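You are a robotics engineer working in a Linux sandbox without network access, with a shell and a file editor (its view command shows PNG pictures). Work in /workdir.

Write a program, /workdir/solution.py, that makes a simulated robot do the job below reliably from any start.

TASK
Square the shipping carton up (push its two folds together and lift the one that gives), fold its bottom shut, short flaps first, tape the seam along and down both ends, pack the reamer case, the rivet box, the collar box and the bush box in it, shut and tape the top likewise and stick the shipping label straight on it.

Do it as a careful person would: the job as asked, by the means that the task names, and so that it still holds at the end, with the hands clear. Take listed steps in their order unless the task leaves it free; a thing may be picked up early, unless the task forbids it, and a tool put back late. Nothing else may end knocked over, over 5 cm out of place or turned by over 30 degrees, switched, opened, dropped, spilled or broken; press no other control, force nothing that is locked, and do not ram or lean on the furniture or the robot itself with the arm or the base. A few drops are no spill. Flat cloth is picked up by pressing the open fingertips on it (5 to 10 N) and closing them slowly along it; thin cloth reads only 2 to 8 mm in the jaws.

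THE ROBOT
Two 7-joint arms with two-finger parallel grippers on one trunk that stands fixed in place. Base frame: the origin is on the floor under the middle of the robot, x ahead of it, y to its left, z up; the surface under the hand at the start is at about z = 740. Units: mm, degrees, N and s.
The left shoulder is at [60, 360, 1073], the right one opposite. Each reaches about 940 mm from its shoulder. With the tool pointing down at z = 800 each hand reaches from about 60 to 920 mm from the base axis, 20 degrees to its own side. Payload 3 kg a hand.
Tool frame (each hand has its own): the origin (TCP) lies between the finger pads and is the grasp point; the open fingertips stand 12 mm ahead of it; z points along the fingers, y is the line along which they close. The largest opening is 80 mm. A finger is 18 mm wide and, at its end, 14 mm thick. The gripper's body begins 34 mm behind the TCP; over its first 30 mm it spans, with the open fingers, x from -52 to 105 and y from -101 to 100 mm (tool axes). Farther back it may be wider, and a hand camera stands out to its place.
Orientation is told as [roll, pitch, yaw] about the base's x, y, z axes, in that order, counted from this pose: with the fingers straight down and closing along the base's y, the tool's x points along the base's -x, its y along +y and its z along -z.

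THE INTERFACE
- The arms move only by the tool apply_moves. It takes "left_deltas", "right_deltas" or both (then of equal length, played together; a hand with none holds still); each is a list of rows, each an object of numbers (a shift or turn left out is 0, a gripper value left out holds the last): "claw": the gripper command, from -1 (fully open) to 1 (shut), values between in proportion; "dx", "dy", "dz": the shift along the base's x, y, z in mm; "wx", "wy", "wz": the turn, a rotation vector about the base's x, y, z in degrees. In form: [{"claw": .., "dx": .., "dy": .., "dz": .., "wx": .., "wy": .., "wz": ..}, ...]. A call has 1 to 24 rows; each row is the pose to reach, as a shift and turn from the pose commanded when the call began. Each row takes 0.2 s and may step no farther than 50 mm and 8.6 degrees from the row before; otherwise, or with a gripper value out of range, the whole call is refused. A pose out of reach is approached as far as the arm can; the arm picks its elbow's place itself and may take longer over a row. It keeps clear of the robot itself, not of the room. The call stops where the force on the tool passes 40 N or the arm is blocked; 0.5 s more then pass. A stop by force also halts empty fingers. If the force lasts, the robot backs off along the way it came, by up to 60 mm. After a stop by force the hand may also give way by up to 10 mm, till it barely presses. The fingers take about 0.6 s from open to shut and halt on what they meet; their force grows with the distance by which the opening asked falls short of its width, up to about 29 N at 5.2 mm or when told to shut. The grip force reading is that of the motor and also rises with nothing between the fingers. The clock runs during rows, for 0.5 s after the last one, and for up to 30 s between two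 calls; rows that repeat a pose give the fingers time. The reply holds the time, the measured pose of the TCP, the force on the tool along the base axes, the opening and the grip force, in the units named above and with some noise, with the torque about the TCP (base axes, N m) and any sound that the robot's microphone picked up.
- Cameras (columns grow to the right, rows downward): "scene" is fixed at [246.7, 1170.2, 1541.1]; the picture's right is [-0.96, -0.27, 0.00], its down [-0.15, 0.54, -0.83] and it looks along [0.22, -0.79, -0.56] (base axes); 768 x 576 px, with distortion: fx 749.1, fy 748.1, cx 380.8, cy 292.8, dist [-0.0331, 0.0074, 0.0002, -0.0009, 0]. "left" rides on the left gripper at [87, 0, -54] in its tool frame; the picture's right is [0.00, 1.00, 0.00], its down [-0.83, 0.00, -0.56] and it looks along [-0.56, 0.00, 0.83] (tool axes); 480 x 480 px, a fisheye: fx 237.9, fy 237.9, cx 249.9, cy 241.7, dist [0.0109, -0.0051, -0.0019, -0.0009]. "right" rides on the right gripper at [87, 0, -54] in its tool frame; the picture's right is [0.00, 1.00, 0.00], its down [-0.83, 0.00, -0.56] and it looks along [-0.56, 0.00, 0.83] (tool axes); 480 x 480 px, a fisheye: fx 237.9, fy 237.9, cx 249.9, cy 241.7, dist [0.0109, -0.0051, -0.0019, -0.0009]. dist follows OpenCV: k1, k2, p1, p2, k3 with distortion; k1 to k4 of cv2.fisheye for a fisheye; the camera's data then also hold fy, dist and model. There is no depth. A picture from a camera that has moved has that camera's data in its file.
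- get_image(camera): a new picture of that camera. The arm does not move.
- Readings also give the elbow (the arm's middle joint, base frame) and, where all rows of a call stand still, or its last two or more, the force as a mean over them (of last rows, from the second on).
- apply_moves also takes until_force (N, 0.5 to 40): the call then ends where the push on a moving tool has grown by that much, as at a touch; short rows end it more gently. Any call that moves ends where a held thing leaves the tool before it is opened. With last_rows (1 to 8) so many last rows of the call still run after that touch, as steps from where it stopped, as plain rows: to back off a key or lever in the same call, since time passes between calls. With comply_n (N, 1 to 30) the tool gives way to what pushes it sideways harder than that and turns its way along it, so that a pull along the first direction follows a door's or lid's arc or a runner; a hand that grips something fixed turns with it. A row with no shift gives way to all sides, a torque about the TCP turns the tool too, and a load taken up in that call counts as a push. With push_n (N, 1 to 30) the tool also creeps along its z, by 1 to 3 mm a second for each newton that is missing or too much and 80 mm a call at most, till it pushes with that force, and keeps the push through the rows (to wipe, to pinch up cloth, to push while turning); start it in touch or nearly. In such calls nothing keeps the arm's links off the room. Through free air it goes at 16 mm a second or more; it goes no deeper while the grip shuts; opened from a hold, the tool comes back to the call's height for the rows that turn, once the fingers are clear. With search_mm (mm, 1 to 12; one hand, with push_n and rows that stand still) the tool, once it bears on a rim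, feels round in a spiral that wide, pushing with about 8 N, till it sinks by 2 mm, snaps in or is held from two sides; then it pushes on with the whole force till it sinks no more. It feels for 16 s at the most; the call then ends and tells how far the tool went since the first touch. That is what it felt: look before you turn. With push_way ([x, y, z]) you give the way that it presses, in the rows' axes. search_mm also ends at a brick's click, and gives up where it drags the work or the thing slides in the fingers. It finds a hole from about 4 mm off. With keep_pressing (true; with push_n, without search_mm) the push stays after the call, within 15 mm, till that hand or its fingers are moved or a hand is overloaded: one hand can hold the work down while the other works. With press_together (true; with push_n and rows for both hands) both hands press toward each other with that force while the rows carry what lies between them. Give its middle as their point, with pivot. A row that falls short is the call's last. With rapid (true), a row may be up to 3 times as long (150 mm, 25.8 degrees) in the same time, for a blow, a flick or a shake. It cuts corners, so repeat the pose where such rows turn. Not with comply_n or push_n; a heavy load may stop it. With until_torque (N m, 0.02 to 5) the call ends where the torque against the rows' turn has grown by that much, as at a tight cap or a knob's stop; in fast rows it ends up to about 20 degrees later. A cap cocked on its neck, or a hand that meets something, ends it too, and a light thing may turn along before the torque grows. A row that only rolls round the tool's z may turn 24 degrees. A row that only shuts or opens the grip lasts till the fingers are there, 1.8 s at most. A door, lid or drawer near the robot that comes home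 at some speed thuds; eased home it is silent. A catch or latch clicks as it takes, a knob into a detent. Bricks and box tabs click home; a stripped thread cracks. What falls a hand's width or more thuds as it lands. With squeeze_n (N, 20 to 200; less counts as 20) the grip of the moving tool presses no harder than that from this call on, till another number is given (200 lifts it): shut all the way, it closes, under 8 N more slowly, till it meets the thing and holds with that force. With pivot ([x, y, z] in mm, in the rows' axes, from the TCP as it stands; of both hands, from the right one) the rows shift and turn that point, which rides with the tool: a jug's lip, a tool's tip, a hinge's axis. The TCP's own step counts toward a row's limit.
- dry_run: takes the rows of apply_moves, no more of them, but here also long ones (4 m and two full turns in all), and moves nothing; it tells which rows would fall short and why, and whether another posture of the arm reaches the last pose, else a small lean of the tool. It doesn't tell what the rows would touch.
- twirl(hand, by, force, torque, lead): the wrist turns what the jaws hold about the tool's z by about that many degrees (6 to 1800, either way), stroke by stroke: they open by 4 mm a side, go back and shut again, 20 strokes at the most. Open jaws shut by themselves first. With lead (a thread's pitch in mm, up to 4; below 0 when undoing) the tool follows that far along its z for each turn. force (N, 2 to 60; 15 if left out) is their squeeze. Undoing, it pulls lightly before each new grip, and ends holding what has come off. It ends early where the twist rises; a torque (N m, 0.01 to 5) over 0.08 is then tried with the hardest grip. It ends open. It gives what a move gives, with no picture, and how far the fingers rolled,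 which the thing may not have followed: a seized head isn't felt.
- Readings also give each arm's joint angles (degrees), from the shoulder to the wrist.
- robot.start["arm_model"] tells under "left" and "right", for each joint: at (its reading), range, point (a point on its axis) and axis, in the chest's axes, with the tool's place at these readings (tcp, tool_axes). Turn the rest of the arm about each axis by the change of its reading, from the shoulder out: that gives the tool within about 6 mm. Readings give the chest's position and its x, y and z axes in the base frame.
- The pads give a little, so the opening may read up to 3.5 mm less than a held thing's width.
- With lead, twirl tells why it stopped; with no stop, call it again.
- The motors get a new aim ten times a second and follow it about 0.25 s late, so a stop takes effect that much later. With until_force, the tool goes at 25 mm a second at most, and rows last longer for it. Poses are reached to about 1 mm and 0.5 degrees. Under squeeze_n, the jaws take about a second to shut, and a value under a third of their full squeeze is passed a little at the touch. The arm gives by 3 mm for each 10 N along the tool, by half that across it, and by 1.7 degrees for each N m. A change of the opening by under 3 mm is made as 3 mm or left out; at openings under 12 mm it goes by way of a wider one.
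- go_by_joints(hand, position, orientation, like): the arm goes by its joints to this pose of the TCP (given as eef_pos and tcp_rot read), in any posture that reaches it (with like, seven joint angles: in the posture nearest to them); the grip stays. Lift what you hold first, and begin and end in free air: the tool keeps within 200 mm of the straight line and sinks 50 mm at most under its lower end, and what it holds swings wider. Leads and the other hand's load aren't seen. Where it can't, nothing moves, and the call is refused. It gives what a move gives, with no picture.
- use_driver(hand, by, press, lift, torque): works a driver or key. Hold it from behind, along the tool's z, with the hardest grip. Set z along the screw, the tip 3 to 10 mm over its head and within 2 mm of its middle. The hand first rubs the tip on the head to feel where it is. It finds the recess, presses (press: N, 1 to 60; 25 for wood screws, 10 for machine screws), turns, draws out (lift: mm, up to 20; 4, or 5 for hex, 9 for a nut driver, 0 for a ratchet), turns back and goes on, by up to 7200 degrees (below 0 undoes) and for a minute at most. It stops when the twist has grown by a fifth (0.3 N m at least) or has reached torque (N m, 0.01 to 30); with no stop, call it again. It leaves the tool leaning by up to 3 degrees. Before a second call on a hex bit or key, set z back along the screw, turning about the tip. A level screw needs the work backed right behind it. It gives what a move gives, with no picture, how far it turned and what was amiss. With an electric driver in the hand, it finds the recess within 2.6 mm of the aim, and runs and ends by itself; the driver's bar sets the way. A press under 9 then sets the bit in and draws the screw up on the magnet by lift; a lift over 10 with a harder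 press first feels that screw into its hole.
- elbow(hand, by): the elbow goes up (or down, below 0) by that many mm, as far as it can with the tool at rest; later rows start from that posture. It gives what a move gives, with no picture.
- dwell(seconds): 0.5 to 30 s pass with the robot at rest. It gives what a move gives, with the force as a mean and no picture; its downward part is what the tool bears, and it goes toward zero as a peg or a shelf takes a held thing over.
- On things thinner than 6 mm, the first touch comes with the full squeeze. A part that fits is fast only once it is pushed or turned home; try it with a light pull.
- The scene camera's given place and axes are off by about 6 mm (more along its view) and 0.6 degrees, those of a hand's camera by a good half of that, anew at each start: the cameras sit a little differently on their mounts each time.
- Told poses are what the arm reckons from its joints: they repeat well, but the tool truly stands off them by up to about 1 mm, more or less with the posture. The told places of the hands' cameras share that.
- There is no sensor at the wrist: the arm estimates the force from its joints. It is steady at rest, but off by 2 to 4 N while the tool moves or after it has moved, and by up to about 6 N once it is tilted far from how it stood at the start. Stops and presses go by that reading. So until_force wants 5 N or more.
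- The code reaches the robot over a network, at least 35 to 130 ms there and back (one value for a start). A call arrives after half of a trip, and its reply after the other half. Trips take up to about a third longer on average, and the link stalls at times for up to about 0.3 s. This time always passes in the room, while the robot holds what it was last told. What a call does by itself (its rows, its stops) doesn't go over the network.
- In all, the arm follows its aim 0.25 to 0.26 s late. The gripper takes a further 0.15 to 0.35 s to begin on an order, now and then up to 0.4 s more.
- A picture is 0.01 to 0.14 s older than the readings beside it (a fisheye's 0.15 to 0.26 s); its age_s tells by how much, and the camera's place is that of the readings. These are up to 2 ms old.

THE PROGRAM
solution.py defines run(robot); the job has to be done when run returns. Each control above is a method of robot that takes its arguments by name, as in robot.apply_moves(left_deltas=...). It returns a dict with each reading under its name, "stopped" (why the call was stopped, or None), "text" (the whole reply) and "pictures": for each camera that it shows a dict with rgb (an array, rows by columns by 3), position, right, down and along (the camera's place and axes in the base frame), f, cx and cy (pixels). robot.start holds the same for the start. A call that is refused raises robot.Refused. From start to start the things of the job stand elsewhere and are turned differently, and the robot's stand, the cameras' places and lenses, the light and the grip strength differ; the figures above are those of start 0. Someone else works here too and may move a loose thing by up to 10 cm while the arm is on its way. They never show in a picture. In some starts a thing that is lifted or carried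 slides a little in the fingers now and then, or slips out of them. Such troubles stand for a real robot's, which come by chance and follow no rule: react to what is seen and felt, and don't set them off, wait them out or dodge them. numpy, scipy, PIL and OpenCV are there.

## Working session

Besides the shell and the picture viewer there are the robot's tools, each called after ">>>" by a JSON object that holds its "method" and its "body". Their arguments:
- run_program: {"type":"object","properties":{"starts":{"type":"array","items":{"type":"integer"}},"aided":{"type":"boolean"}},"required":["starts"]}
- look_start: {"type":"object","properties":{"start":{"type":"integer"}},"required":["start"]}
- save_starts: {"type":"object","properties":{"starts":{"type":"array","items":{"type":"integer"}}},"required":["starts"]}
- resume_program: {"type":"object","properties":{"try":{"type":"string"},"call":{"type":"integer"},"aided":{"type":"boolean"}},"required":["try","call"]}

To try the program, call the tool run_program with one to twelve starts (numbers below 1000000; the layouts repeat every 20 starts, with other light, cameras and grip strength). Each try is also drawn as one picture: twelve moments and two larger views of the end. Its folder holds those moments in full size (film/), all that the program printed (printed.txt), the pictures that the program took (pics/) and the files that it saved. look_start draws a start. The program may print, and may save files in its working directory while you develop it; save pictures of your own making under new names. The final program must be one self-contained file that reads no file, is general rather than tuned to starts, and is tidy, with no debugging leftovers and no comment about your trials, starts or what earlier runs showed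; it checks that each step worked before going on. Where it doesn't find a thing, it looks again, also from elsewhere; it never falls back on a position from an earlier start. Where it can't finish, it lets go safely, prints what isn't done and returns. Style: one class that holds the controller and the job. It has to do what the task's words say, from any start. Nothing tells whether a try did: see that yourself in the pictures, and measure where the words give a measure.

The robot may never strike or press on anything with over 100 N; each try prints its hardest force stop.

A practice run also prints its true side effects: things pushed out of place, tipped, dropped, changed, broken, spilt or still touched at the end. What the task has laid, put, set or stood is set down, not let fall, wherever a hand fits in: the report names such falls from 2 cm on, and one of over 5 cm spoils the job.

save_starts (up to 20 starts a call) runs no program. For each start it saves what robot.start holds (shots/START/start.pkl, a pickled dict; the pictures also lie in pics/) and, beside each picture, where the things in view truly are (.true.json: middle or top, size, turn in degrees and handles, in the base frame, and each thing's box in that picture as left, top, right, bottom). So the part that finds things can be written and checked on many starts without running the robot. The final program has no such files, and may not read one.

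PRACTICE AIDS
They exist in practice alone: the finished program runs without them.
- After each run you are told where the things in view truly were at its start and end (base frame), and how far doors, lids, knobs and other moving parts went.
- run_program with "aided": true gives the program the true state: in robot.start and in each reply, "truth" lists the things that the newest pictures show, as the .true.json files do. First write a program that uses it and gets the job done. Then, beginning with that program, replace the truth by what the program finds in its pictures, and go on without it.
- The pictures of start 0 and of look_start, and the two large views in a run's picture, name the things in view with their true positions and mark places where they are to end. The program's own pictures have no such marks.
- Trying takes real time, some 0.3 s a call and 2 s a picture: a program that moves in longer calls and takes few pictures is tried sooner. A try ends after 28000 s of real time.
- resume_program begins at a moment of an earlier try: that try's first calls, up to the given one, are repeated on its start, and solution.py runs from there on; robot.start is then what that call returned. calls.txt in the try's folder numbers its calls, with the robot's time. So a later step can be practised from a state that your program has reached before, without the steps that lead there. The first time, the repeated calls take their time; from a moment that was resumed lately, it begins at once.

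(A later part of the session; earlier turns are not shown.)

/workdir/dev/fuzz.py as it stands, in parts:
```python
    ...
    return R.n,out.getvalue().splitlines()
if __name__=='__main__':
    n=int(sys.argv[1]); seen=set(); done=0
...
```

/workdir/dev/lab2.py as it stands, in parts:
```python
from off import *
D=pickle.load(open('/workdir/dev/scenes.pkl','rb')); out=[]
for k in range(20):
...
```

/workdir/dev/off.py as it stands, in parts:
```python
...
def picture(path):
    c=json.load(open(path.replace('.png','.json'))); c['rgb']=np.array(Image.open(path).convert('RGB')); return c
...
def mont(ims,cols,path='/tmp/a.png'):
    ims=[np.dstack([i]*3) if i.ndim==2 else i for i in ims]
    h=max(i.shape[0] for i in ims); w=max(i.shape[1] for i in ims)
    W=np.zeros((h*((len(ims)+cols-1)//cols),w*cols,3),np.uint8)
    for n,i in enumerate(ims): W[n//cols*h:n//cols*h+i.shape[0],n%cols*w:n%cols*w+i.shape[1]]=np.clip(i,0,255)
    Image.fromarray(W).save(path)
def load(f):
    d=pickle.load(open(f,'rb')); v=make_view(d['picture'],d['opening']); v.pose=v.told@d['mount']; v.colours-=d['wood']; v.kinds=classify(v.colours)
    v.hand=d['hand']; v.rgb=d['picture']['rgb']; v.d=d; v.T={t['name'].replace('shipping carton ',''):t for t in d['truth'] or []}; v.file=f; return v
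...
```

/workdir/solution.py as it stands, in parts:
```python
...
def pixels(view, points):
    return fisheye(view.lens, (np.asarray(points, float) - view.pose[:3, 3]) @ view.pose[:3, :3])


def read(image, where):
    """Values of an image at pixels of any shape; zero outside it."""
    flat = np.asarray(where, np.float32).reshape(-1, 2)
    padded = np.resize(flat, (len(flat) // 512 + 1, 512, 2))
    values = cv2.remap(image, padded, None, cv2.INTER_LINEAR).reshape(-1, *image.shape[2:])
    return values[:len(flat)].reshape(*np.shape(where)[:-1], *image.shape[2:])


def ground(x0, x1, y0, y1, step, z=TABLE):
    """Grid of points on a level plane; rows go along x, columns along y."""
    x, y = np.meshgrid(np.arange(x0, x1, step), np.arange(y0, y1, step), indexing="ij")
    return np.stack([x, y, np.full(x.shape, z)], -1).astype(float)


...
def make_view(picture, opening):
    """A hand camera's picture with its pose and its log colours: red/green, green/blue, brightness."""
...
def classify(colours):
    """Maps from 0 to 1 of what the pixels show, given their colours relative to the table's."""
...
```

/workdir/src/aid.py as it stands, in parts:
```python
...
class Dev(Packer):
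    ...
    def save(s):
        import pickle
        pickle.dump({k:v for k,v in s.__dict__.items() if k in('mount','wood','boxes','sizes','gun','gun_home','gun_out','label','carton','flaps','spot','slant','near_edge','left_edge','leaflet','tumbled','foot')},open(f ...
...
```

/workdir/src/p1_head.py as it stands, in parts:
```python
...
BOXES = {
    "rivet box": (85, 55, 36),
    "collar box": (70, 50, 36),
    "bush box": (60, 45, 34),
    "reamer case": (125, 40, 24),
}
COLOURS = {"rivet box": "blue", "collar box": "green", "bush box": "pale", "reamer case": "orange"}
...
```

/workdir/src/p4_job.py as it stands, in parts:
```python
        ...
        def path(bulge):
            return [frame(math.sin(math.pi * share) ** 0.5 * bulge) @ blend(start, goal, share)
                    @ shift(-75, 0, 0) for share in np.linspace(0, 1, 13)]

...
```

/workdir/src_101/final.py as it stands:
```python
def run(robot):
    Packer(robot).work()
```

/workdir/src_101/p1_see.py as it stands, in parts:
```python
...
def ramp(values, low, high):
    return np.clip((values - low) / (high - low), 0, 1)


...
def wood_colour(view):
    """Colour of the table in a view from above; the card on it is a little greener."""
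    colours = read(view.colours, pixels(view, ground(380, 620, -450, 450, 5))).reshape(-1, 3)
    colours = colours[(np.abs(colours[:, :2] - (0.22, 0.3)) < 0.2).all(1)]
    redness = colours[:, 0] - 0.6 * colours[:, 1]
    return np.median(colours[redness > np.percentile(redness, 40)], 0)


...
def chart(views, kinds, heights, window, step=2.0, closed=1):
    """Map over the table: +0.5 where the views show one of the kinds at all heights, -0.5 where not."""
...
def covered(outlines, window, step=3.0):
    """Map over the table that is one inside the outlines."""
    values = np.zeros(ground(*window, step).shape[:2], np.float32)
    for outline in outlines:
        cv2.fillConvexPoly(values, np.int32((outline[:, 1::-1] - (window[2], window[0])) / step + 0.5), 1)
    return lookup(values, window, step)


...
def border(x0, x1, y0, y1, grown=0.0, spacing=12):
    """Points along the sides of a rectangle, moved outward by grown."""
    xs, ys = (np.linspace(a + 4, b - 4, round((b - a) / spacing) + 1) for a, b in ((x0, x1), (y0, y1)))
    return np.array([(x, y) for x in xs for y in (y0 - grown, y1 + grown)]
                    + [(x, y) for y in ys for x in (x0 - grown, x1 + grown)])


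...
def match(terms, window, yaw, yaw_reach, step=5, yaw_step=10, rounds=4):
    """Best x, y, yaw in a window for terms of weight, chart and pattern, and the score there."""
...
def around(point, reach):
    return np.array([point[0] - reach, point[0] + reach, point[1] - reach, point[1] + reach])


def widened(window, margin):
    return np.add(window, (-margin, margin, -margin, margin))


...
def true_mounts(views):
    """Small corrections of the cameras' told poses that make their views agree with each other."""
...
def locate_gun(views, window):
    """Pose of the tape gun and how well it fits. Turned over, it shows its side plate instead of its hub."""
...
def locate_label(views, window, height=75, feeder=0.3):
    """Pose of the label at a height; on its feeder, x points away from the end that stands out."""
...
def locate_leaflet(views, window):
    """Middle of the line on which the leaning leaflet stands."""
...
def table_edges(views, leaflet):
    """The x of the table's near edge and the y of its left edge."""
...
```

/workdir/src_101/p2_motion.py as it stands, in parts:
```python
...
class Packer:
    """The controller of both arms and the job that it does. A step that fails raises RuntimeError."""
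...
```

```bash
cd /workdir; cat src/p1_see.py; sed -n 1,140p src/p3_vision.py | head -5; grep -n "^def " solution.py
```

```text
# -------------------------------------------------------------------- pictures

def fisheye(lens, local):
    """Pixels of points given in a camera's frame."""
    off_axis = np.hypot(local[..., 0], local[..., 1]) + 1e-9
    angle = np.arctan2(off_axis, local[..., 2])
    bent = angle * np.polyval([*lens["dist"][::-1], 1], np.minimum(angle, 1.2) ** 2) / off_axis
    return local[..., :2] * bent[..., None] * (lens["f"], lens["fy"]) + (lens["cx"], lens["cy"])


def pixels(view, points):
    return fisheye(view.lens, (np.asarray(points, float) - view.pose[:3, 3]) @ view.pose[:3, :3])


def read(image, where):
    """Values of an image at pixels of any shape; zero outside it."""
    flat = np.asarray(where, np.float32).reshape(-1, 2)
    padded = np.resize(flat, (len(flat) // 512 + 1, 512, 2))
    values = cv2.remap(image, padded, None, cv2.INTER_LINEAR).reshape(-1, *image.shape[2:])
    return values[:len(flat)].reshape(*np.shape(where)[:-1], *image.shape[2:])


def ground(x0, x1, y0, y1, step, z=TABLE):
    """Grid of points on a level plane; rows go along x, columns along y."""
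    x, y = np.meshgrid(np.arange(x0, x1, step), np.arange(y0, y1, step), indexing="ij")
    return np.stack([x, y, np.full(x.shape, z)], -1).astype(float)


def ramp(values, low, high):
    return np.clip((values - low) / (high - low), 0, 1)


def unhidden(lens, shape, opening):
    """One where a hand's camera sees the room, zero on the hand itself and outside the lens."""
    rows, columns = np.indices(shape)
    across = columns - shape[1] / 2
    mask = (np.hypot(columns - lens["cx"], rows - lens["cy"]) < 256) & (rows < 394 - across ** 2 / 950)
    mask = mask.astype(np.float32)
    for side in (-1, 1):
        finger = [(x, side * (opening / 2 + y), z) for x in (-13, 13)
                  for y, z in ((-2, 14), (15, 14), (-2, -36), (36 - opening / 6, -36), (22, -6))]
        outline = fisheye(lens, place(np.linalg.inv(CAMERA), finger))
        cv2.fillConvexPoly(mask, cv2.convexHull(np.round(outline).astype(np.int32)), 0)
    return mask


def make_view(picture, opening):
    """A hand camera's picture with its pose and its log colours: red/green, green/blue, brightness."""
    told = frame(picture["position"], np.stack([picture[axis] for axis in ("right", "down", "along")], 1))
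    lens = {key: picture[key] for key in ("f", "fy", "cx", "cy", "dist")}
    red, green, blue = np.log(picture["rgb"].astype(np.float32) + 4).transpose(2, 0, 1)
    return SimpleNamespace(told=told, pose=told, lens=lens, seen=unhidden(lens, red.shape, opening), slopes={},
                           colours=np.dstack([red - green, green - blue, (red + green + blue) / 3]))


def wood_colour(view):
    """Colour of the table in a view from above; the card on it is a little greener."""
    colours = read(view.colours, pixels(view, ground(380, 620, -450, 450, 5))).reshape(-1, 3)
    colours = colours[(np.abs(colours[:, :2] - (0.22, 0.3)) < 0.2).all(1)]
    redness = colours[:, 0] - 0.6 * colours[:, 1]
    return np.median(colours[redness > np.percentile(redness, 40)], 0)


def classify(colours):
    """Maps from 0 to 1 of what the pixels show, given their colours relative to the table's."""
    u, v, light = colours.transpose(2, 0, 1)
    cool, red = ramp(-u - v, 0.18, 0.38), ramp(u - v, 0.3, 0.5)
    blue, green = ramp(-v, 0.38, 0.5), np.minimum(ramp(-u, 0.25, 0.4), ramp(v, -0.2, -0.1))
    orange = np.minimum(ramp(u, 0.12, 0.26), ramp(v, 0.03, 0.15))
    thing, pale = np.maximum.reduce([cool, red, orange]), cool * (1 - np.maximum(blue, green))
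    greener = cv2.GaussianBlur(0.6 * v - u, (0, 0), 1)
    return {"thing": thing, "red": red, "blue": blue, "green": green, "orange": orange, "pale": pale,
            "white": pale * ramp(light, -0.6, 0), "dark": ramp(-light, 0.5, 1),
            "card": (1 - thing) * ramp(greener, 0.006, 0.03), "wood": (1 - thing) * ramp(-greener, -0.03, -0.006)}


def lookup(values, window, step):
    return lambda points: read(values, (points[..., ::-1] - (window[2], window[0])) / step)


def chart(views, kinds, heights, window, step=2.0, closed=1):
    """Map over the table: +0.5 where the views show one of the kinds at all heights, -0.5 where not."""
    grid = ground(*window, step)
    total = weight = 1e-6
    for view in views:
        image = np.minimum(sum(view.kinds[kind] for kind in kinds), 1) - 0.5
        image = cv2.morphologyEx(image, cv2.MORPH_CLOSE, np.ones((closed, closed)))
        where = [pixels(view, grid + height * Z) for height in heights]
        share = (np.min([read(view.seen, spots) for spots in where], 0)
                 * (300 / np.linalg.norm(grid - view.pose[:3, 3], axis=2)) ** 4)
        total = total + share * np.min([read(image, spots) for spots in where], 0)
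        weight = weight + share
    return lookup(cv2.GaussianBlur((total / (weight + 1e-3)).astype(np.float32), (0, 0), 1.2), window, step)


def covered(outlines, window, step=3.0):
    """Map over the table that is one inside the outlines."""
    values = np.zeros(ground(*window, step).shape[:2], np.float32)
    for outline in outlines:
        cv2.fillConvexPoly(values, np.int32((outline[:, 1::-1] - (window[2], window[0])) / step + 0.5), 1)
    return lookup(values, window, step)


def laid(trials, points):
    """Points of a pattern, laid out at each trial of x, y and yaw."""
    pattern = np.asarray(points, float).view(complex)[:, 0]
    spots = (trials[:, :1] + 1j * trials[:, 1:2]) + np.exp(1j * np.radians(trials[:, 2:3])) * pattern
    return spots[..., None].view(float)


def border(x0, x1, y0, y1, grown=0.0, spacing=12):
    """Points along the sides of a rectangle, moved outward by grown."""
    xs, ys = (np.linspace(a + 4, b - 4, round((b - a) / spacing) + 1) for a, b in ((x0, x1), (y0, y1)))
    return np.array([(x, y) for x in xs for y in (y0 - grown, y1 + grown)]
                    + [(x, y) for y in ys for x in (x0 - grown, x1 + grown)])


def circle(x, y, radius):
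    return np.array([(x + radius * cos(angle), y + radius * sin(angle)) for angle in range(0, 360, 15)])


def search(score, start, reach, step, rounds=4):
    """The best trial and its score on a grid round start, refined in rounds."""
    best, reach, step = (np.array(values, float) for values in (start, reach, step))
    for _ in range(rounds):
        axes = [middle + size * np.arange(-count, count + 1)
                for middle, size, count in zip(best, step, np.ceil(reach / step - 1e-6))]
        trials = np.stack(np.meshgrid(*axes), -1).reshape(-1, len(best))
        scores = np.concatenate([score(part) for part in np.array_split(trials, len(trials) // 2000 + 1)])
        best, reach, step = trials[scores.argmax()], 1.2 * step * (reach > 0), step / 2.5
    return best, scores.max()


def match(terms, window, yaw, yaw_reach, step=5, yaw_step=10, rounds=4):
    """Best x, y, yaw in a window for terms of weight, chart and pattern, and the score there."""
    def score(trials):
        return sum(weight * values(laid(trials, pattern)).mean(1) for weight, values, pattern in terms)

    x0, x1, y0, y1 = window
    return search(score, ((x0 + x1) / 2, (y0 + y1) / 2, yaw), ((x1 - x0) / 2, (y1 - y0) / 2, yaw_reach),
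                  (step, step, yaw_step), rounds)


def around(point, reach):
    return np.array([point[0] - reach, point[0] + reach, point[1] - reach, point[1] + reach])


def widened(window, margin):
    return np.add(window, (-margin, margin, -margin, margin))


def features(view):
    """Rays to the marks that a view shows on the table, their looks and whether they lie on wood."""
    grid = ground(200, 950, -650, 650, 1.25, TABLE + 10)
    where = pixels(view, grid)
    grey = read(view.colours[..., 2], where)
    grey = 128 + 220 * (cv2.GaussianBlur(grey, (0, 0), 0.8) - cv2.GaussianBlur(grey, (0, 0), 12))
    usable = (read(view.seen, where) > 0.99) & (np.linalg.norm(grid - view.pose[:3, 3], axis=2) < 750)
    keys, looks = cv2.SIFT_create(2500, contrastThreshold=0.01).detectAndCompute(
        np.clip(grey, 0, 255).astype(np.uint8), cv2.erode(usable.astype(np.uint8), np.ones((9, 9))))
    spots = np.array([key.pt for key in keys])
    rays = (read(grid.astype(np.float32), spots) - view.pose[:3, 3]) @ view.pose[:3, :3]
    wood = read(cv2.blur(read(view.kinds["wood"], where), (21, 21)), spots) > 0.8
    return rays / np.linalg.norm(rays, axis=1, keepdims=True), looks, wood


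def meet(first, first_rays, second, second_rays):
    """By how many pixels the rays from two camera poses miss each other, and at what height."""
    a, b = first_rays @ first[:3, :3].T, second_rays @ second[:3, :3].T
    normal, base = np.cross(a, b), second[:3, 3] - first[:3, 3]
    size = np.linalg.norm(normal, axis=1) + 1e-9
    along_a, along_b = ((np.cross(base, ray) * normal).sum(1) / size ** 2 for ray in (b, a))
    return 240 * (normal @ base) / size / np.hypot(along_a, along_b), first[2, 3] + along_a * a[:, 2]


def true_mounts(views):
    """Small corrections of the cameras' told poses that make their views agree with each other."""
    pairs = []
    for (one, marks), (other, others) in itertools.combinations([(view, features(view)) for view in views], 2):
        a, b = np.array([(best.queryIdx, best.trainIdx) for best, second
                         in cv2.BFMatcher().knnMatch(marks[1], others[1], 2)
                         if best.distance < 0.85 * second.distance], int).reshape(-1, 2).T
        miss, height = meet(one.told, marks[0][a], other.told, others[0][b])
        fits = (np.abs(miss) < 8) & (np.abs(height - TABLE - 35) < 65)
        pairs.append((one, marks[0][a[fits]], other, others[0][b[fits]], marks[2][a[fits]]))

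    def mounts(values):
        return {hand: frame(3 * part[:3], rot(part[3:], 0.35)) for hand, part in zip(HANDS, values.reshape(2, 6))}

    def misfit(values):
        mount, parts = mounts(values), [1.5 * values]
        for one, rays, other, others, wood in pairs:
            miss, height = meet(one.told @ mount[one.hand], rays, other.told @ mount[other.hand], others)
            parts += [miss, 0.25 * (height[wood] - TABLE)]
        return np.concatenate(parts)

    values = np.zeros(12)
    for scale in (2, 0.8, 0.4):
        values = least_squares(misfit, values, loss="cauchy", f_scale=scale).x
    return mounts(values)


def locate_box(views, name, window, size, taken):
    """Pose of the top of a box that lies with the given size, and how well it fits, up to 1."""
    length, width, height = size
    outline, colour = (-length / 2, length / 2, -width / 2, width / 2), COLOURS[name]
    area, heights = widened(window, 80), (1, height)
    step = 3 if window[1] - window[0] > 300 else 1.5
    own, thing = (chart(views, kinds, heights, area, step, 5) for kinds in ({"pale", colour}, ["thing"]))
    edge, core = border(*outline, -3), border(*outline, -10, 20)
    terms = [(0.6, own, edge), (0.4, own, core), (-1, thing, border(*outline, 3)), (-1, covered(taken, area), core)]
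    if colour != "pale":
        terms.append((0.3, chart(views, [colour], heights[1:], area, step), edge))
    (x, y, yaw), score = match(terms, window, 0, 85)
    return level(x, y, TABLE + height, yaw), score


def locate_gun(views, window):
    """Pose of the tape gun and how well it fits. Turned over, it shows its side plate instead of its hub."""
    area = widened(window, 250)
    handle, low_handle, hub = (chart(views, ["red"], heights, area) for heights in ((22, 36), (14, 28), (58,)))
    plate = chart(views, ["pale"], [57], area)
    right_way = [(0.5, handle, border(-60, 60, -11, 11, -3)), (-0.5, handle, border(-60, 60, -11, 11, 3)),
                 (0.5, hub, circle(*GUN_ROLL[:2], 33)), (-0.5, hub, circle(*GUN_ROLL[:2], 41))]
    turned_over = [(0.5, low_handle, border(-60, 35, -11, 11, -3)), (-0.5, low_handle, border(-60, 35, -11, 11, 3)),
                   *((0.5 * side, plate, rim(PLATE + side * PLATE_EDGE)) for side in (1, -1))]
    found = []
    for terms, height, roll in ((right_way, 29, 0), (turned_over, 21, 180)):
        (x, y, yaw), score = match(terms, window, 0, 178, 7, 5, 5)
        found.append((level(x, y, TABLE + height, yaw) @ turn(X, roll), score))
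    return max(found, key=lambda option: option[1])


def locate_tilted_gun(views, window):
    """Pose of the tape gun however it has come to rest on the table, and how well it fits."""
    def ring(radius, z):
        return np.insert(circle(*GUN_ROLL[:2], radius)[::3], 2, z, 1)

    axis = np.outer(np.arange(-54, 31, 14), X)
    beside = np.concatenate([axis[::2] + off for off in (24 * Y, -24 * Y, 32 * Z, -32 * Z)] + [np.outer((-70, -80), X)])
    plates = {side: np.insert(rim((PLATE + 2 * side * PLATE_EDGE) * (1, -1), 2), 2, -29, 1) for side in (1, -1)}
    terms = [(1, "red", axis, 0), (-0.7, "red", beside, 0), (1, "orange", ring(46, 0), 0),
             (1, "red", ring(28, 29), 1), (-1, "red", ring(47, 29), 1),
             (0.5, "pale", plates[1], -1), (-0.5, "pale", plates[-1], -1)]  # the last figure tells which side shows it
    hull = np.concatenate([ring(55, 29), ring(55, -29), [(-60, 0, 0), (245, -44, 25), (245, -44, -25)]])

    def score(origins, axes):
        total = 0
        for view, (weight, kind, pattern, side) in itertools.product(views, terms):
            where = pixels(view, origins[:, None] + np.einsum("nij,kj->nki", axes, pattern))
            facing = ramp(side * ((view.pose[:3, 3] - origins) * axes[:, :, 2]).sum(1), 30, 80) if side else 1
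            total += weight * facing * (read(view.kinds[kind], where) * read(view.seen, where)).mean(1)
        return total / len(views) - np.abs(origins[:, 2] + (axes[:, 2] @ hull.T).min(1) - TABLE) / 100

    space = np.concatenate([ground(*window, 10, TABLE + height).reshape(-1, 3) for height in range(15, 260, 10)])
    redness = sum(read(view.kinds["red"] * view.seen, pixels(view, space)) for view in views)
    chance = np.random.default_rng(0)
    origins = np.repeat(space[np.argsort(-redness)[:500]], 60, 0)
    axes = Rotation.random(len(origins), random_state=chance).as_matrix()
    for spread in np.geomspace(14, 1.5, 14):
        best = np.repeat(np.argsort(-score(origins, axes))[:round(spread ** 2)], round(4000 / spread ** 2))
        steps = chance.normal(0, spread, (len(best), 6)) * chance.random((len(best), 1))
        origins = origins[best] + steps[:, :3]
        axes = axes[best] @ Rotation.from_rotvec(steps[:, 3:] * (5, 1, 1), degrees=True).as_matrix()
    scores = score(origins, axes)
    return frame(origins[scores.argmax()], axes[scores.argmax()]), scores.max()


def held_at(view, hand_pose):
    """Where along its handle the fingers hold the gun, and how far the handle lies from their camera.

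    The handle's end comes into view if it has slid, and it looks the wider the nearer it is.
    """
    def red(points):
        return read(view.kinds["red"], pixels(view, place(hand_pose, points)))

    camera = place(np.linalg.inv(hand_pose), view.pose[:3, 3])
    band = red(camera + ground(-0.25, 0.26, -0.8, 0.8, 0.005, 1)) > 0.9
    width = sum(np.cumsum(half - 0.3, 1).argmax(1) + 1 for half in (band[:, 160:], band[:, 159::-1])) * 0.005
    xs = np.arange(103)
    back = np.array([[(x, y, 13 * np.sign(87 - x)) for y in (-6, 0, 6)] for x in xs])
    bare = (red(back).max(1) < 0.3) & (pixels(view, place(hand_pose, back[:, 1]))[:, 1] > 3)
    return xs[bare][0] - 62 if bare.any() else GUN_GRIP, 22 / max(0.2, np.percentile(width, (35, 45, 55, 65)).mean())


def locate_label(views, window, height=75, feeder=0.3):
    """Pose of the label at a height; on its feeder, x points away from the end that stands out."""
    area = widened(window, 110)
    white, dark = (chart(views, [kind], [height], area, 1.5) for kind in ("white", "dark"))
    terms = [(0.8, white, border(-57, 57, -38, 38, -3)), (-0.8, white, border(-57, 57, -38, 38, 3)),
             (feeder, dark, border(-33, 85, -60, 60, -7))]
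    (x, y, yaw), score = match(terms, window, 0, 80, 5, 8)
    return level(x, y, TABLE + height, yaw), score


def locate_label_end(view, expected):
    """Pose of a label that is still held by one end, from the part that lies on the carton."""
    window = around(expected[:, 3], 36)
    white = chart([view], ["white"], [expected[2, 3] - TABLE], widened(window, 80), 1)
    inner, outer = (border(-10, 57, -38, 38, grown, 6) for grown in (-2.5, 2.5))
    terms = [(0.8, white, inner[inner[:, 0] > -7]), (-0.8, white, outer[outer[:, 0] > -7])]
    (x, y, yaw), score = match(terms, window, yaw_of(expected), 36, 3, 4)
    return level(x, y, expected[2, 3], yaw), score


def locate_flat(views, window):
    """Pose of the flat carton; the dark slots between its flaps tell which way round it lies."""
    area = widened(window, 230)
    card, dark = chart(views, ["card"], [7], area, 2.5), chart(views, ["dark"], [10], area, 2.5)
    terms = [(0.5 * side, card, border(-180, 180, -126, 126, -side * grown, 25))
             for side in (-1, 1) for grown in (4, 12)]
    (x, y, yaw), score = match(terms, window, -90, 88, 10, 5, 5)
    slots = [(x, y) for x in range(-34, -25, 2) for y in range(-120, 121, 8) if abs(y) > 58]
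    yaw += 180 * dark(laid(np.array([(x, y, yaw), (x, y, yaw + 180)]), slots)).mean(1).argmax()
    return level(x, y, TABLE, yaw) @ shift(-75, 0, 0), score


def locate_leaflet(views, window):
    """Middle of the line on which the leaning leaflet stands."""
    base, face = (chart(views, ["thing"], [height], widened(window, 260), 3) for height in (0, 40))
    along, ends = np.linspace(-200, 200, 21), np.array([-1, 1])
    terms = [(0.6, base, [(5, y) for y in along]), (-0.6, base, [(-5, y) for y in along]),
             (0.2, face, [(29, y) for y in 204 * ends]), (-0.2, face, [(22, y) for y in 217 * ends]),
             (0.2, base, [(6, y) for y in 204 * ends]), (-0.2, base, [(4, y) for y in 217 * ends])]
    (x, y, yaw), score = match(terms, window, 0, 24, 6, 2)
    return level(x, y, TABLE, yaw), score


def table_edges(views, leaflet):
    """The x of the table's near edge and the y of its left edge."""
    grid = ground(120, leaflet[0, 3] - 30, -400, 750, 4)
    top = chart(views, ["thing"], [0], (100, 900, -420, 770), 4)(grid[..., :2]) < 0
    near = np.argmax(np.cumsum(0.5 - top[:, :180].mean(1))) + 1
    left = np.argmax(np.cumsum(top[near:].mean(0) - 0.5))
    return grid[near, 0, 0], grid[0, left, 1]


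def eye(point, tilt, yaw):
    """Tool pose with the camera at point, tilted from straight down toward the direction yaw."""
    axes = rot(Z, yaw) @ rot(Y, 34 - tilt) @ DOWN
    return frame(np.asarray(point, float) - axes @ CAMERA[:3, 3], axes)


def carton_panels(foot, flaps, shear=0.0):
    """Corners of the four walls, down to foot, and of their upper flaps, folded in by the given angles."""
    walls, leaves = [], []
    for (outward, distance, half, hinge), angle in zip(WALLS, flaps):
        across, top = np.cross(Z, outward), distance * outward + hinge * Z
        low, tip = distance * outward + foot * Z, top + 75 * (cos(angle) * Z - sin(angle) * outward)
        walls.append([top - half * across, low - half * across, low + half * across, top + half * across])
        leaves.append([end + side * (half - 3) * across for end, side in ((top, -1), (tip, -1), (tip, 1), (top, 1))])
    panels = np.array(walls + leaves)
    panels[..., 0] += panels[..., 1] * sin(shear)
    return panels


def in_sight(camera, points, panels):
    """Which points no panel hides from a camera."""
    rays = points - camera
    hidden = np.zeros(len(points), bool)
    for first, second, _, last in panels:
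        normal = np.cross(second - first, last - first)
        share = ((first - camera) @ normal) / (rays @ normal + 1e-9)
        within = (camera + share[:, None] * rays - first) @ np.linalg.pinv([second - first, last - first])
        hidden |= ((np.abs(within - 0.5) < 0.5).all(1) & (share > 0)
                   & ((1 - share) * np.linalg.norm(rays, axis=1) > 9))
    return ~hidden


def edge_points(panels, spacing):
    """Points along the free edges of panels, and the direction of the edge at each."""
    points, ways = [], []
    for start, end in zip(panels[:, :3].reshape(-1, 3), panels[:, 1:].reshape(-1, 3)):
        length = np.linalg.norm(end - start)
        count = max(2, round(length / spacing))
        points.append(start + np.outer((np.arange(count) + 0.5) / count, end - start))
        ways.append(np.tile((end - start) / length, (count, 1)))
    return np.concatenate(points), np.concatenate(ways)


def slopes(view, blur):
    """Steps in colour and brightness across the columns and the rows of a view."""
    image = cv2.GaussianBlur(view.colours * np.float32((2, 2, 1)), (0, 0), blur) * (blur / 3.2)
    return [cv2.Sobel(image, cv2.CV_32F, *order) * view.seen[..., None] for order in ((1, 0), (0, 1))]


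def edge_score(views, blur, panels, chosen, spacing=12):
    """Function that tells how well edges show in the views, for trials that shift and turn the panels."""
    points, ways = edge_points(panels[chosen], spacing)
    middle, parts = panels[:4].mean((0, 1)), []
    for view in views:
        shown = in_sight(view.pose[:3, 3], points, panels) & (read(view.seen, pixels(view, points)) > 0.5)
        along = pixels(view, points[shown] + ways[shown]) - pixels(view, points[shown])
        if blur not in view.slopes:
            view.slopes[blur] = slopes(view, blur)
        parts.append((view, points[shown] - middle * (1, 1, 0), along / np.linalg.norm(along, axis=1, keepdims=True)))

    def score(trials):
        total = 0
        for view, spots, along in parts:
            level_part = laid(trials + (*middle[:2], 0), np.ascontiguousarray(spots[:, :2]))
            where = pixels(view, np.dstack([level_part, np.broadcast_to(spots[:, 2], level_part.shape[:2])]))
            right, down = (read(image, where) for image in view.slopes[blur])
            across = np.linalg.norm(right * along[:, 1:] - down * along[:, :1], axis=2)
            lengthwise = np.linalg.norm(right * along[:, :1] + down * along[:, 1:], axis=2)
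            strength = np.maximum(across - lengthwise, 0)
            total = total + (strength / (strength + 0.2)).sum(1)
        return total / (sum(len(spots) for _, spots, _ in parts) + 10)

    return score


def locate_carton(views, guess, foot, expected, reach=110):
    """Pose, flap angles and shear of the squared carton, and how well its edges show."""
    pose, flaps, shear, still = guess, np.array(expected, float), 0.0, np.zeros((1, 3))

    def score(blur, chosen=slice(None), spacing=12):
        return edge_score(views, blur, place(pose, carton_panels(foot, flaps, shear)), chosen, spacing)

    for blur, far, turned, step in ((3, reach, 4 + reach / 5, 7), (1.5, 8, 3, 2), (0.8, 3, 1.5, 1)):
        (x, y, yaw), fit = search(score(blur, spacing=8 * blur), (0, 0, 0), (far, far, turned),
                                  (step, step, step / 2), 3)
        pose = frame(pose[:3, 3] + (x, y, 0), rot(Z, yaw) @ pose[:3, :3])
        if blur < 1:
            break
        for index in range(4):
            options = expected[index] + np.arange(-24, 25, 3) if blur > 2 else np.arange(-90, 93, 2)
            scores = []
            for flaps[index] in options:
                scores.append(score(blur, [4 + index])(still)[0])
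            flaps[index] = options[np.argmax(scores - 0.2 * ramp(np.abs(options - expected[index]), 10, 35))]
        options = shear + np.arange(-4, 5) * blur / 1.5
        scores = []
        for shear in options:
            scores.append(score(blur)(still)[0])
        shear = options[np.argmax(scores)]
    return pose, flaps, shear, fit


def taped_share(views, carton):
    """Least share of tape seen on the near and far half of the seam and down each end."""
    def taped(view, strip):
        points = place(carton, [[(x, y, z) for y in (-62, -50, -12, -4, 4, 12, 50, 62)] for x, z in strip])
        warmth = read(view.colours, pixels(view, points)) @ (1, 1, 0)
        return np.median(warmth[:, 2:6], 1) - np.median(warmth[:, [0, 1, 6, 7]], 1) > 0.08

    shares = []
    for end in (1, -1):
        facing = max(views, key=lambda view: end * place(np.linalg.inv(carton), view.pose[:3, 3])[0])
        shares.append(taped(facing, [(end * 108, z) for z in range(8, 45, 6)]).mean())
        shares.append(np.any([taped(view, [(end * x, 53) for x in range(5, 100, 10)]) for view in views], 0).mean())
    return min(shares)


def seen_inside(view, carton, name):
    """Area in square millimetres that shows a box's colour within the carton's walls."""
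    points = place(carton, ground(-100, 101, -70, 71, 2, 20).reshape(-1, 3))
    patches = ramp(cv2.GaussianBlur(view.kinds[COLOURS[name]] * view.seen, (0, 0), 1.5), 0.6, 0.8)
    return 4 * read(patches, pixels(view, points)).sum()

    # ---------------------------------------------------------------- looking

    def look(self, *hands):
        views = []
25:def sin(degrees):
29:def cos(degrees):
33:def wrap(angle, period=360.0, middle=0.0):
37:def rot(axis, degrees):
41:def frame(origin=(0, 0, 0), axes=np.eye(3)):
47:def level(x, y, z, yaw=0.0):
51:def shift(x, y, z):
55:def turn(axis, degrees):
59:def place(pose, points):
63:def yaw_of(pose):
67:def tool(point, along, x):
73:def leaning(outward, lean, tip):
80:def gap(start, end):
86:def apart(start, end):
90:def blend(start, end, share):
95:def rows_between(starts, goals, mm, deg):
102:def raised(poses, height):
106:def descent(pose):
110:def rim(outline, count=6):
116:def clearance(points, outlines):
130:def rectangle(pose, x0, x1, y0, y1):
166:def fisheye(lens, local):
174:def pixels(view, points):
178:def read(image, where):
186:def ground(x0, x1, y0, y1, step, z=TABLE):
192:def ramp(values, low, high):
196:def unhidden(lens, shape, opening):
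210:def make_view(picture, opening):
219:def wood_colour(view):
227:def classify(colours):
240:def lookup(values, window, step):
244:def chart(views, kinds, heights, window, step=2.0, closed=1):
259:def covered(outlines, window, step=3.0):
267:def laid(trials, points):
274:def border(x0, x1, y0, y1, grown=0.0, spacing=12):
281:def circle(x, y, radius):
285:def search(score, start, reach, step, rounds=4):
297:def match(terms, window, yaw, yaw_reach, step=5, yaw_step=10, rounds=4):
307:def around(point, reach):
311:def widened(window, margin):
315:def features(view):
330:def meet(first, first_rays, second, second_rays):
339:def true_mounts(views):
366:def locate_box(views, name, window, size, taken):
381:def locate_gun(views, window):
397:def locate_tilted_gun(views, window):
432:def held_at(view, hand_pose):
449:def locate_label(views, window, height=75, feeder=0.3):
459:def locate_label_end(view, expected):
469:def locate_flat(views, window):
481:def locate_leaflet(views, window):
492:def table_edges(views, leaflet):
501:def eye(point, tilt, yaw):
507:def carton_panels(foot, flaps, shear=0.0):
520:def in_sight(camera, points, panels):
533:def edge_points(panels, spacing):
544:def slopes(view, blur):
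550:def edge_score(views, blur, panels, chosen, spacing=12):
576:def locate_carton(views, guess, foot, expected, reach=110):
603:def taped_share(views, carton):
618:def seen_inside(view, carton, name):
625:def require(condition, complaint):
1868:def run(robot):
```

```bash
cd /workdir/dev; cat > v332.py <<'E'
from off import *
S=pickle.load(open('/tmp/s332.pkl','rb'))
P='/workdir/runs/105_start332/pics/'
rows=[]; ims=[]; cl=[]; cl2=[]
for f,o in (('002_left',0),('003_right',0),('006_left',80),('007_right',80),('009_left',80),('011_right',80),('014_left',80),('015_right',80)):
    p=picture(P+f+'.png'); h=f[4:]; v=make_view(p,o); v.pose=v.told@S['mount'][h]; v.colours-=S['wood'][h]; v.kinds=classify(v.colours)
    g=ground(260,460,-110,90,1.25,757)[::-1,::-1]; w=pixels(v,g)
    ims.append(read(p['rgb'].astype(np.float32),w)*(0.4+0.6*read(v.seen,w))[...,None]); cl.append(255*read(v.kinds['pale'],w)); cl2.append(np.clip(read(-v.colours[...,0]-v.colours[...,1],w)*400,0,255))
    c=read(v.colours,pixels(v,ground(340,364,-22,-4,2,774))).reshape(-1,3)
    print(f,S['wood'][h],np.median(c,0),-np.median(c,0)[:2].sum())
mont(ims+cl+cl2,8)
Image.open(P+'002_left.png').save('/tmp/b.png')
E
python3 v332.py; grep -n "COLOURS\s*=\|^BOXES\|^OUTLOOKS" -A2 ../solution.py
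```

```text
002_left [0.2  0.24 5.1 ] [-0.19 -0.21  0.19] 0.40576643
003_right [0.19 0.23 5.02] [-0.19 -0.2   0.17] 0.3857202
006_left [0.2  0.24 5.1 ] [0. 0. 0.] -0.0
007_right [0.19 0.23 5.02] [0. 0. 0.] -0.0
009_left [0.2  0.24 5.1 ] [-0.2  -0.21  0.01] 0.41052687
011_right [0.19 0.23 5.02] [-0.19 -0.21  0.18] 0.40749925
014_left [0.2  0.24 5.1 ] [-0.19 -0.21  0.19] 0.40513527
015_right [0.19 0.23 5.02] [-0.19 -0.2   0.21] 0.38798198
134:BOXES = {
135-    "rivet box": (85, 55, 36),
136-    "collar box": (70, 50, 36),
--
140:COLOURS = {"rivet box": "blue", "collar box": "green", "bush box": "pale", "reamer case": "orange"}
141-PACKED = {  # grip on the box; place of the TCP, side of the camera and pitch in the carton's frame
142-    "bush box": ((0, 17), (0, 14, 1), -Y, 6),
--
149:OUTLOOKS = ((560, 330, 1150, 25, -100), (470, 230, 1200, 15, 0), (400, 380, 1130, 15, -40), (620, 190, 1150, 20, 40))
150-GUN_OUTLOOKS = ((650, 230, 1180, 15, -90), (380, 230, 1180, 15, -40), (470, 230, 1200, 15, 0))
151-HAND_BODY = [(105, 15, -48), (20, 101, -34), (-20, 101, -34), (-52, 15, -46),
```

View /tmp/a.png

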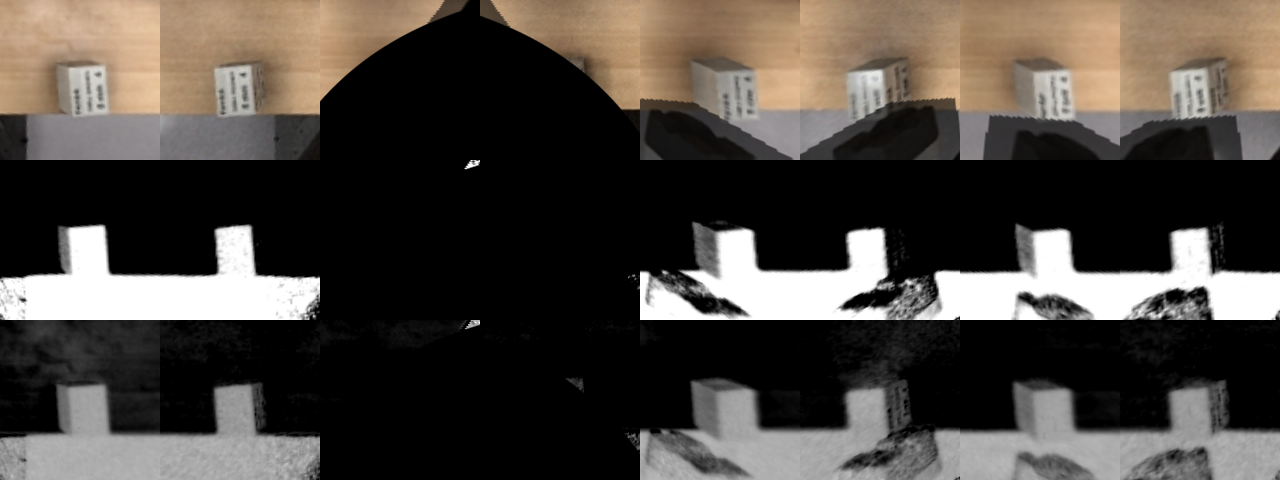

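```bash
cd /workdir/dev; nproc; free -g | head -2; ls ../runs | tail -110 | tr '\n' ' '; cat > ds.py <<'E'
from off import *
import multiprocessing as mp
cv2.setNumThreads(1)
D=pickle.load(open('scenes.pkl','rb'))
def views_of(files,ops,S=None):
    out=[]; wood={} if S is None else S['wood']
    for f,o in zip(files,ops):
        h='left' if 'left' in f else 'right'; v=make_view(picture(f),o); v.hand=h
        if h not in wood: wood[h]=wood_colour(v)
        v.colours-=wood[h]; v.kinds=classify(v.colours); out.append(v)
        if S: v.pose=v.told@S['mount'][h]
    return out,wood
def one(run):
    try:
        files=sorted(f for f in glob.glob(f'/workdir/runs/{run}/pics/*.png') if not os.path.basename(f).startswith('000'))
        if len(files)<8: return
        V,wood=views_of(files[:6],[0,0,80,80,80,80]); m=true_mounts(V)
        for v in V: v.pose=v.told@m[v.hand]
        s=Packer.__new__(Packer); s.leaflet=locate_leaflet(V,(600,900,-150,200))[0]; s.near_edge,s.left_edge=table_edges(V,s.leaflet)
        s.gun=locate_gun(V,(s.near_edge+20,650,-620,-150))[0]; s.label=locate_label(V,(520,900,-560,-120))[0]
        return dict(run=run,files=files,mount=m,wood=wood,k=int(run.split('start')[1])%20,**s.__dict__)
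    except Exception as e: print(run,repr(e))
if __name__=='__main__':
    runs=[r for r in sorted(os.listdir('/workdir/runs')) if int(r[:3])>=86]
    with mp.Pool() as p: R=[r for r in p.map(one,runs,1) if r]
    pickle.dump(R,open('/tmp/ds.pkl','wb')); print(len(R))
E
time OMP_NUM_THREADS=1 OPENBLAS_NUM_THREADS=1 timeout 300 python3 ds.py
```

```text
2
               total        used        free      shared  buff/cache   available
Mem:               3           0           3           0           0           3
086_start114 086_start117 086_start119 086_start121 087_start200 087_start201 087_start202 087_start203 087_start204 087_start205 087_start206 087_start207 087_start208 087_start209 088_start200 089_start200 089_start210 089_start211 089_start212 089_start213 089_start214 089_start215 089_start216 089_start217 089_start219 090_start210 091_start210 092_start210 093_start213 094_start213 095_start119 096_start220 096_start221 096_start222 096_start223 096_start224 096_start225 096_start226 096_start230 096_start237 096_start238 097_start0 098_start222 099_start241 099_start242 099_start247 099_start248 099_start249 099_start251 099_start252 099_start253 099_start254 099_start255 099_start256 099_start257 100_start260 100_start263 100_start264 100_start265 100_start266 100_start270 100_start274 100_start277 100_start278 100_start279 100_start281 100_start282 101_start300 101_start301 101_start302 101_start303 101_start304 101_start305 101_start306 101_start307 101_start308 101_start309 102_start310 102_start311 102_start312 102_start313 102_start314 102_start315 102_start316 102_start317 102_start318 102_start319 103_start303 103_start304 103_start305 103_start308 103_start311 103_start315 103_start316 103_start317 103_start318 103_start319 104_start303 104_start304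 104_start317 105_start330 105_start331 105_start332 105_start333 105_start334 105_start335 105_start336 105_start337 105_start338 105_start339 
real	5m0.019s
user	0m0.483s
sys	0m0.103s
```

```bash
cd /workdir/dev; pkill -f ds.py; python3 - <<'E'
s=open('ds.py').read()
a=s.index("        s=Packer.__new__"); b=s.index("    except Exception")
s=s[:a]+"""        k=int(run.split('start')[1])%20
        pickle.dump(dict(run=run,files=files,mount=m,wood=wood,k=k),open(f'/tmp/ds/{run}.pkl','wb'))
"""+s[b:]
s=s[:s.index("if __name__")]+"""if __name__=='__main__':
    os.makedirs('/tmp/ds',exist_ok=True)
    runs=[r for r in sorted(os.listdir('/workdir/runs'),reverse=True) if int(r[:3])>=86]
    runs=[r for r in runs if int(r.split('start')[1])%20==12]+[r for r in runs if r[:3] in('105','102','101') and int(r.split('start')[1])%20!=12]
    for r in runs: one(r)
"""
open('ds.py','w').write(s)
E
OMP_NUM_THREADS=1 OPENBLAS_NUM_THREADS=1 nohup python3 ds.py > /tmp/ds.log 2>&1 &
python3 - <<'E'
import pickle,numpy as np
D=pickle.load(open('/workdir/dev/scenes.pkl','rb'))
for k in range(20): d=D[k]; print(k,d['near_edge'],d['left_edge'],{n[:4]:T[:2,3].round().tolist() for n,T in d['boxes'].items()})
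E
sed -n 134,140p ../solution.py; grep -n "find_box\|sight_box\|locate_box" ../solution.py; sleep 20; ls /tmp/ds
```

```text
0 368.0 612.0 {'rive': [484.0, 488.0], 'coll': [730.0, 249.0], 'bush': [657.0, 422.0], 'ream': [763.0, 30.0]}
1 208.0 616.0 {'rive': [281.0, 282.0], 'coll': [592.0, 347.0], 'bush': [379.0, 453.0], 'ream': [431.0, 303.0]}
2 312.0 464.0 {'rive': [435.0, 160.0], 'coll': [524.0, 186.0], 'bush': [454.0, 360.0], 'ream': [592.0, 317.0]}
3 208.0 516.0 {'rive': [388.0, 287.0], 'coll': [240.0, 347.0], 'bush': [593.0, 276.0], 'ream': [590.0, 121.0]}
4 316.0 464.0 {'rive': [383.0, 135.0], 'coll': [508.0, 163.0], 'bush': [407.0, 259.0], 'ream': [606.0, 287.0]}
5 364.0 416.0 {'rive': [571.0, -14.0], 'coll': [619.0, 145.0], 'bush': [451.0, 329.0], 'ream': [433.0, 65.0]}
6 260.0 464.0 {'rive': [406.0, 180.0], 'coll': [635.0, 187.0], 'bush': [506.0, 168.0], 'ream': [655.0, 74.0]}
7 316.0 412.0 {'rive': [405.0, 109.0], 'coll': [447.0, 309.0], 'bush': [605.0, 246.0], 'ream': [699.0, -26.0]}
8 212.0 564.0 {'rive': [366.0, 171.0], 'coll': [484.0, 437.0], 'bush': [438.0, 275.0], 'ream': [549.0, 213.0]}
9 316.0 468.0 {'rive': [530.0, 351.0], 'coll': [535.0, 246.0], 'bush': [414.0, 235.0], 'ream': [628.0, 129.0]}
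10 312.0 568.0 {'rive': [418.0, 272.0], 'coll': [563.0, 241.0], 'bush': [421.0, 374.0], 'ream': [551.0, 459.0]}
11 364.0 464.0 {'rive': [435.0, 350.0], 'coll': [739.0, 242.0], 'bush': [649.0, 153.0], 'ream': [617.0, 283.0]}
12 316.0 412.0 {'rive': [498.0, 195.0], 'coll': [674.0, 74.0], 'bush': [350.0, -15.0], 'ream': [461.0, 304.0]}
13 212.0 516.0 {'rive': [309.0, 337.0], 'coll': [495.0, 332.0], 'bush': [391.0, 191.0], 'ream': [538.0, 204.0]}
14 208.0 468.0 {'rive': [577.0, 226.0], 'coll': [306.0, 158.0], 'bush': [324.0, 258.0], 'ream': [455.0, 287.0]}
15 212.0 516.0 {'rive': [356.0, 184.0], 'coll': [431.0, 398.0], 'bush': [554.0, 152.0], 'ream': [608.0, 32.0]}
16 316.0 464.0 {'rive': [566.0, 311.0], 'coll': [656.0, 225.0], 'bush': [416.0, 326.0], 'ream': [724.0, -3.0]}
17 208.0 416.0 {'rive': [342.0, 48.0], 'coll': [389.0, 264.0], 'bush': [541.0, 222.0], 'ream': [566.0, 84.0]}
18 212.0 464.0 {'rive': [546.0, 152.0], 'coll': [368.0, 202.0], 'bush': [470.0, 247.0], 'ream': [627.0, -39.0]}
19 264.0 512.0 {'rive': [333.0, 196.0], 'coll': [528.0, 370.0], 'bush': [339.0, 394.0], 'ream': [584.0, 237.0]}
BOXES = {
    "rivet box": (85, 55, 36),
    "collar box": (70, 50, 36),
    "bush box": (60, 45, 34),
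    "reamer case": (125, 40, 24),
}
COLOURS = {"rivet box": "blue", "collar box": "green", "bush box": "pale", "reamer case": "orange"}
366:def locate_box(views, name, window, size, taken):
829:            self.find_box(name, views, self.table() + (0, -100, 350, 0), 0.28)
838:    def sight_box(self, name, views, window):
846:            pose, fit = locate_box(views, name, window, size, taken)
850:    def find_box(self, name, views, window=None, good=0.35):
852:        sight = functools.partial(self.sight_box, name)
859:                found, fit = self.sight_box(other, views, around(box[:, 3], 110))
977:            self.find_box(name, views, good=0.25)
1051:            self.find_box(name, views)
1118:            self.find_box(name, self.look("left"))
1124:        self.find_box(name, self.look("left"), good=0.25)
1695:            self.find_box(name, self.look_over(*OUTLOOKS[1]), self.table())
086_start112.pkl
089_start212.pkl
099_start252.pkl
102_start312.pkl
105_start332.pkl
```

```bash
cd /workdir/dev; cat > bush.py <<'E'
from ds import *
def lb(views,name,window,size,taken,var,lo=.08,hi=.2):
    length, width, height = size
    outline, colour = (-length / 2, length / 2, -width / 2, width / 2), COLOURS[name]
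    area, heights = widened(window, 80), (1, height)
    step = 3 if window[1] - window[0] > 300 else 1.5
    for v in views: v.kinds['faint']=ramp(-v.colours[...,0]-v.colours[...,1],lo,hi)
    C=lambda k,h:chart(views,k,h,area,step,5)
    def mn(a,b): return lambda p:np.minimum(a(p),b(p))
    thing=C(['thing'],heights)
    if var=='0': own=C(['pale'],heights)
    if var in'BC': f=C(['faint'],heights); own=mn(C(['pale'],[height]),f)
    if var=='C': thing=mn(C(['thing'],[height]),C(['faint','thing'],heights))
    edge, core = border(*outline, -3), border(*outline, -10, 20)
    terms = [(0.6, own, edge), (0.4, own, core), (-1, thing, border(*outline, 3)), (-1, covered(taken, area), core)]
    (x, y, yaw), score = match(terms, window, 0, 85)
    return np.array([x,y,yaw]),score
if __name__=='__main__':
  for f in sorted(glob.glob('/tmp/ds/*.pkl')):
    S=pickle.load(open(f,'rb')); d=D[S['k']]
    if S['k']!=12: continue
    V,_=views_of(S['files'][:6],[0,0,80,80,80,80],S); T=d['boxes']['bush box']
    print(S['run'],S['wood']['left'],*[ '| %s %s %.2f'%(var,*lb(V,'bush box',around(T[:,3],30),BOXES['bush box'],[],var)) for var in '0BC'])
    if '332' in f:
        for i in (6,8,10,12):
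            V,_=views_of(S['files'][i:i+2],[80,80],S); print('   ',i,*[ '| %s %s %.2f'%(var,*lb(V,'bush box',around(T[:,3],30),BOXES['bush box'],[],var)) for var in '0BC'])
E
time OMP_NUM_THREADS=1 python3 bush.py; ls /tmp/ds | wc -l
```

```text
086_start112 [0.21 0.25 5.13] | 0 [348.72 -14.4    4.4 ] 0.27 | B [350.64 -13.68   3.6 ] 0.65 | C [351.72 -13.36   4.  ] 0.46
089_start212 [0.18 0.25 4.89] | 0 [349.04 -13.36   5.36] 0.28 | B [350.72 -13.2    5.36] 0.64 | C [353.72 -12.88   5.04] 0.43
099_start252 [0.19 0.24 4.98] | 0 [348.72 -14.08   3.04] 0.24 | B [351.52 -12.56   4.4 ] 0.62 | C [352.04 -12.36   6.  ] 0.43
102_start312 [0.22 0.29 5.06] | 0 [346.84 -14.4    4.4 ] 0.31 | B [348.72 -14.08   3.76] 0.66 | C [349.84 -13.76   5.36] 0.44
105_start332 [0.2  0.24 5.1 ] | 0 [344.68 -14.     4.88] 0.19 | B [346.04 -12.88   3.76] 0.55 | C [346.84 -12.88   5.68] 0.42
    6 | 0 [341.52 -15.2   12.  ] 0.21 | B [344.36 -12.88   8.24] 0.53 | C [345.4  -12.56   6.  ] 0.46
    8 | 0 [344.52 -13.68   5.04] 0.32 | B [346.04 -12.56   4.4 ] 0.62 | C [347.2  -12.68   6.  ] 0.50
    10 | 0 [349.2  -13.2    3.04] 0.21 | B [349.04 -13.2    2.4 ] 0.61 | C [349.84 -12.68   4.64] 0.43
    12 | 0 [351.2    1.64  46.  ] 0.22 | B [353.32  -0.2   50.96] 0.24 | C [353.    -4.88 -81.6 ] 0.20
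13
real	0m3.714s
user	0m3.403s
sys	0m0.224s
```

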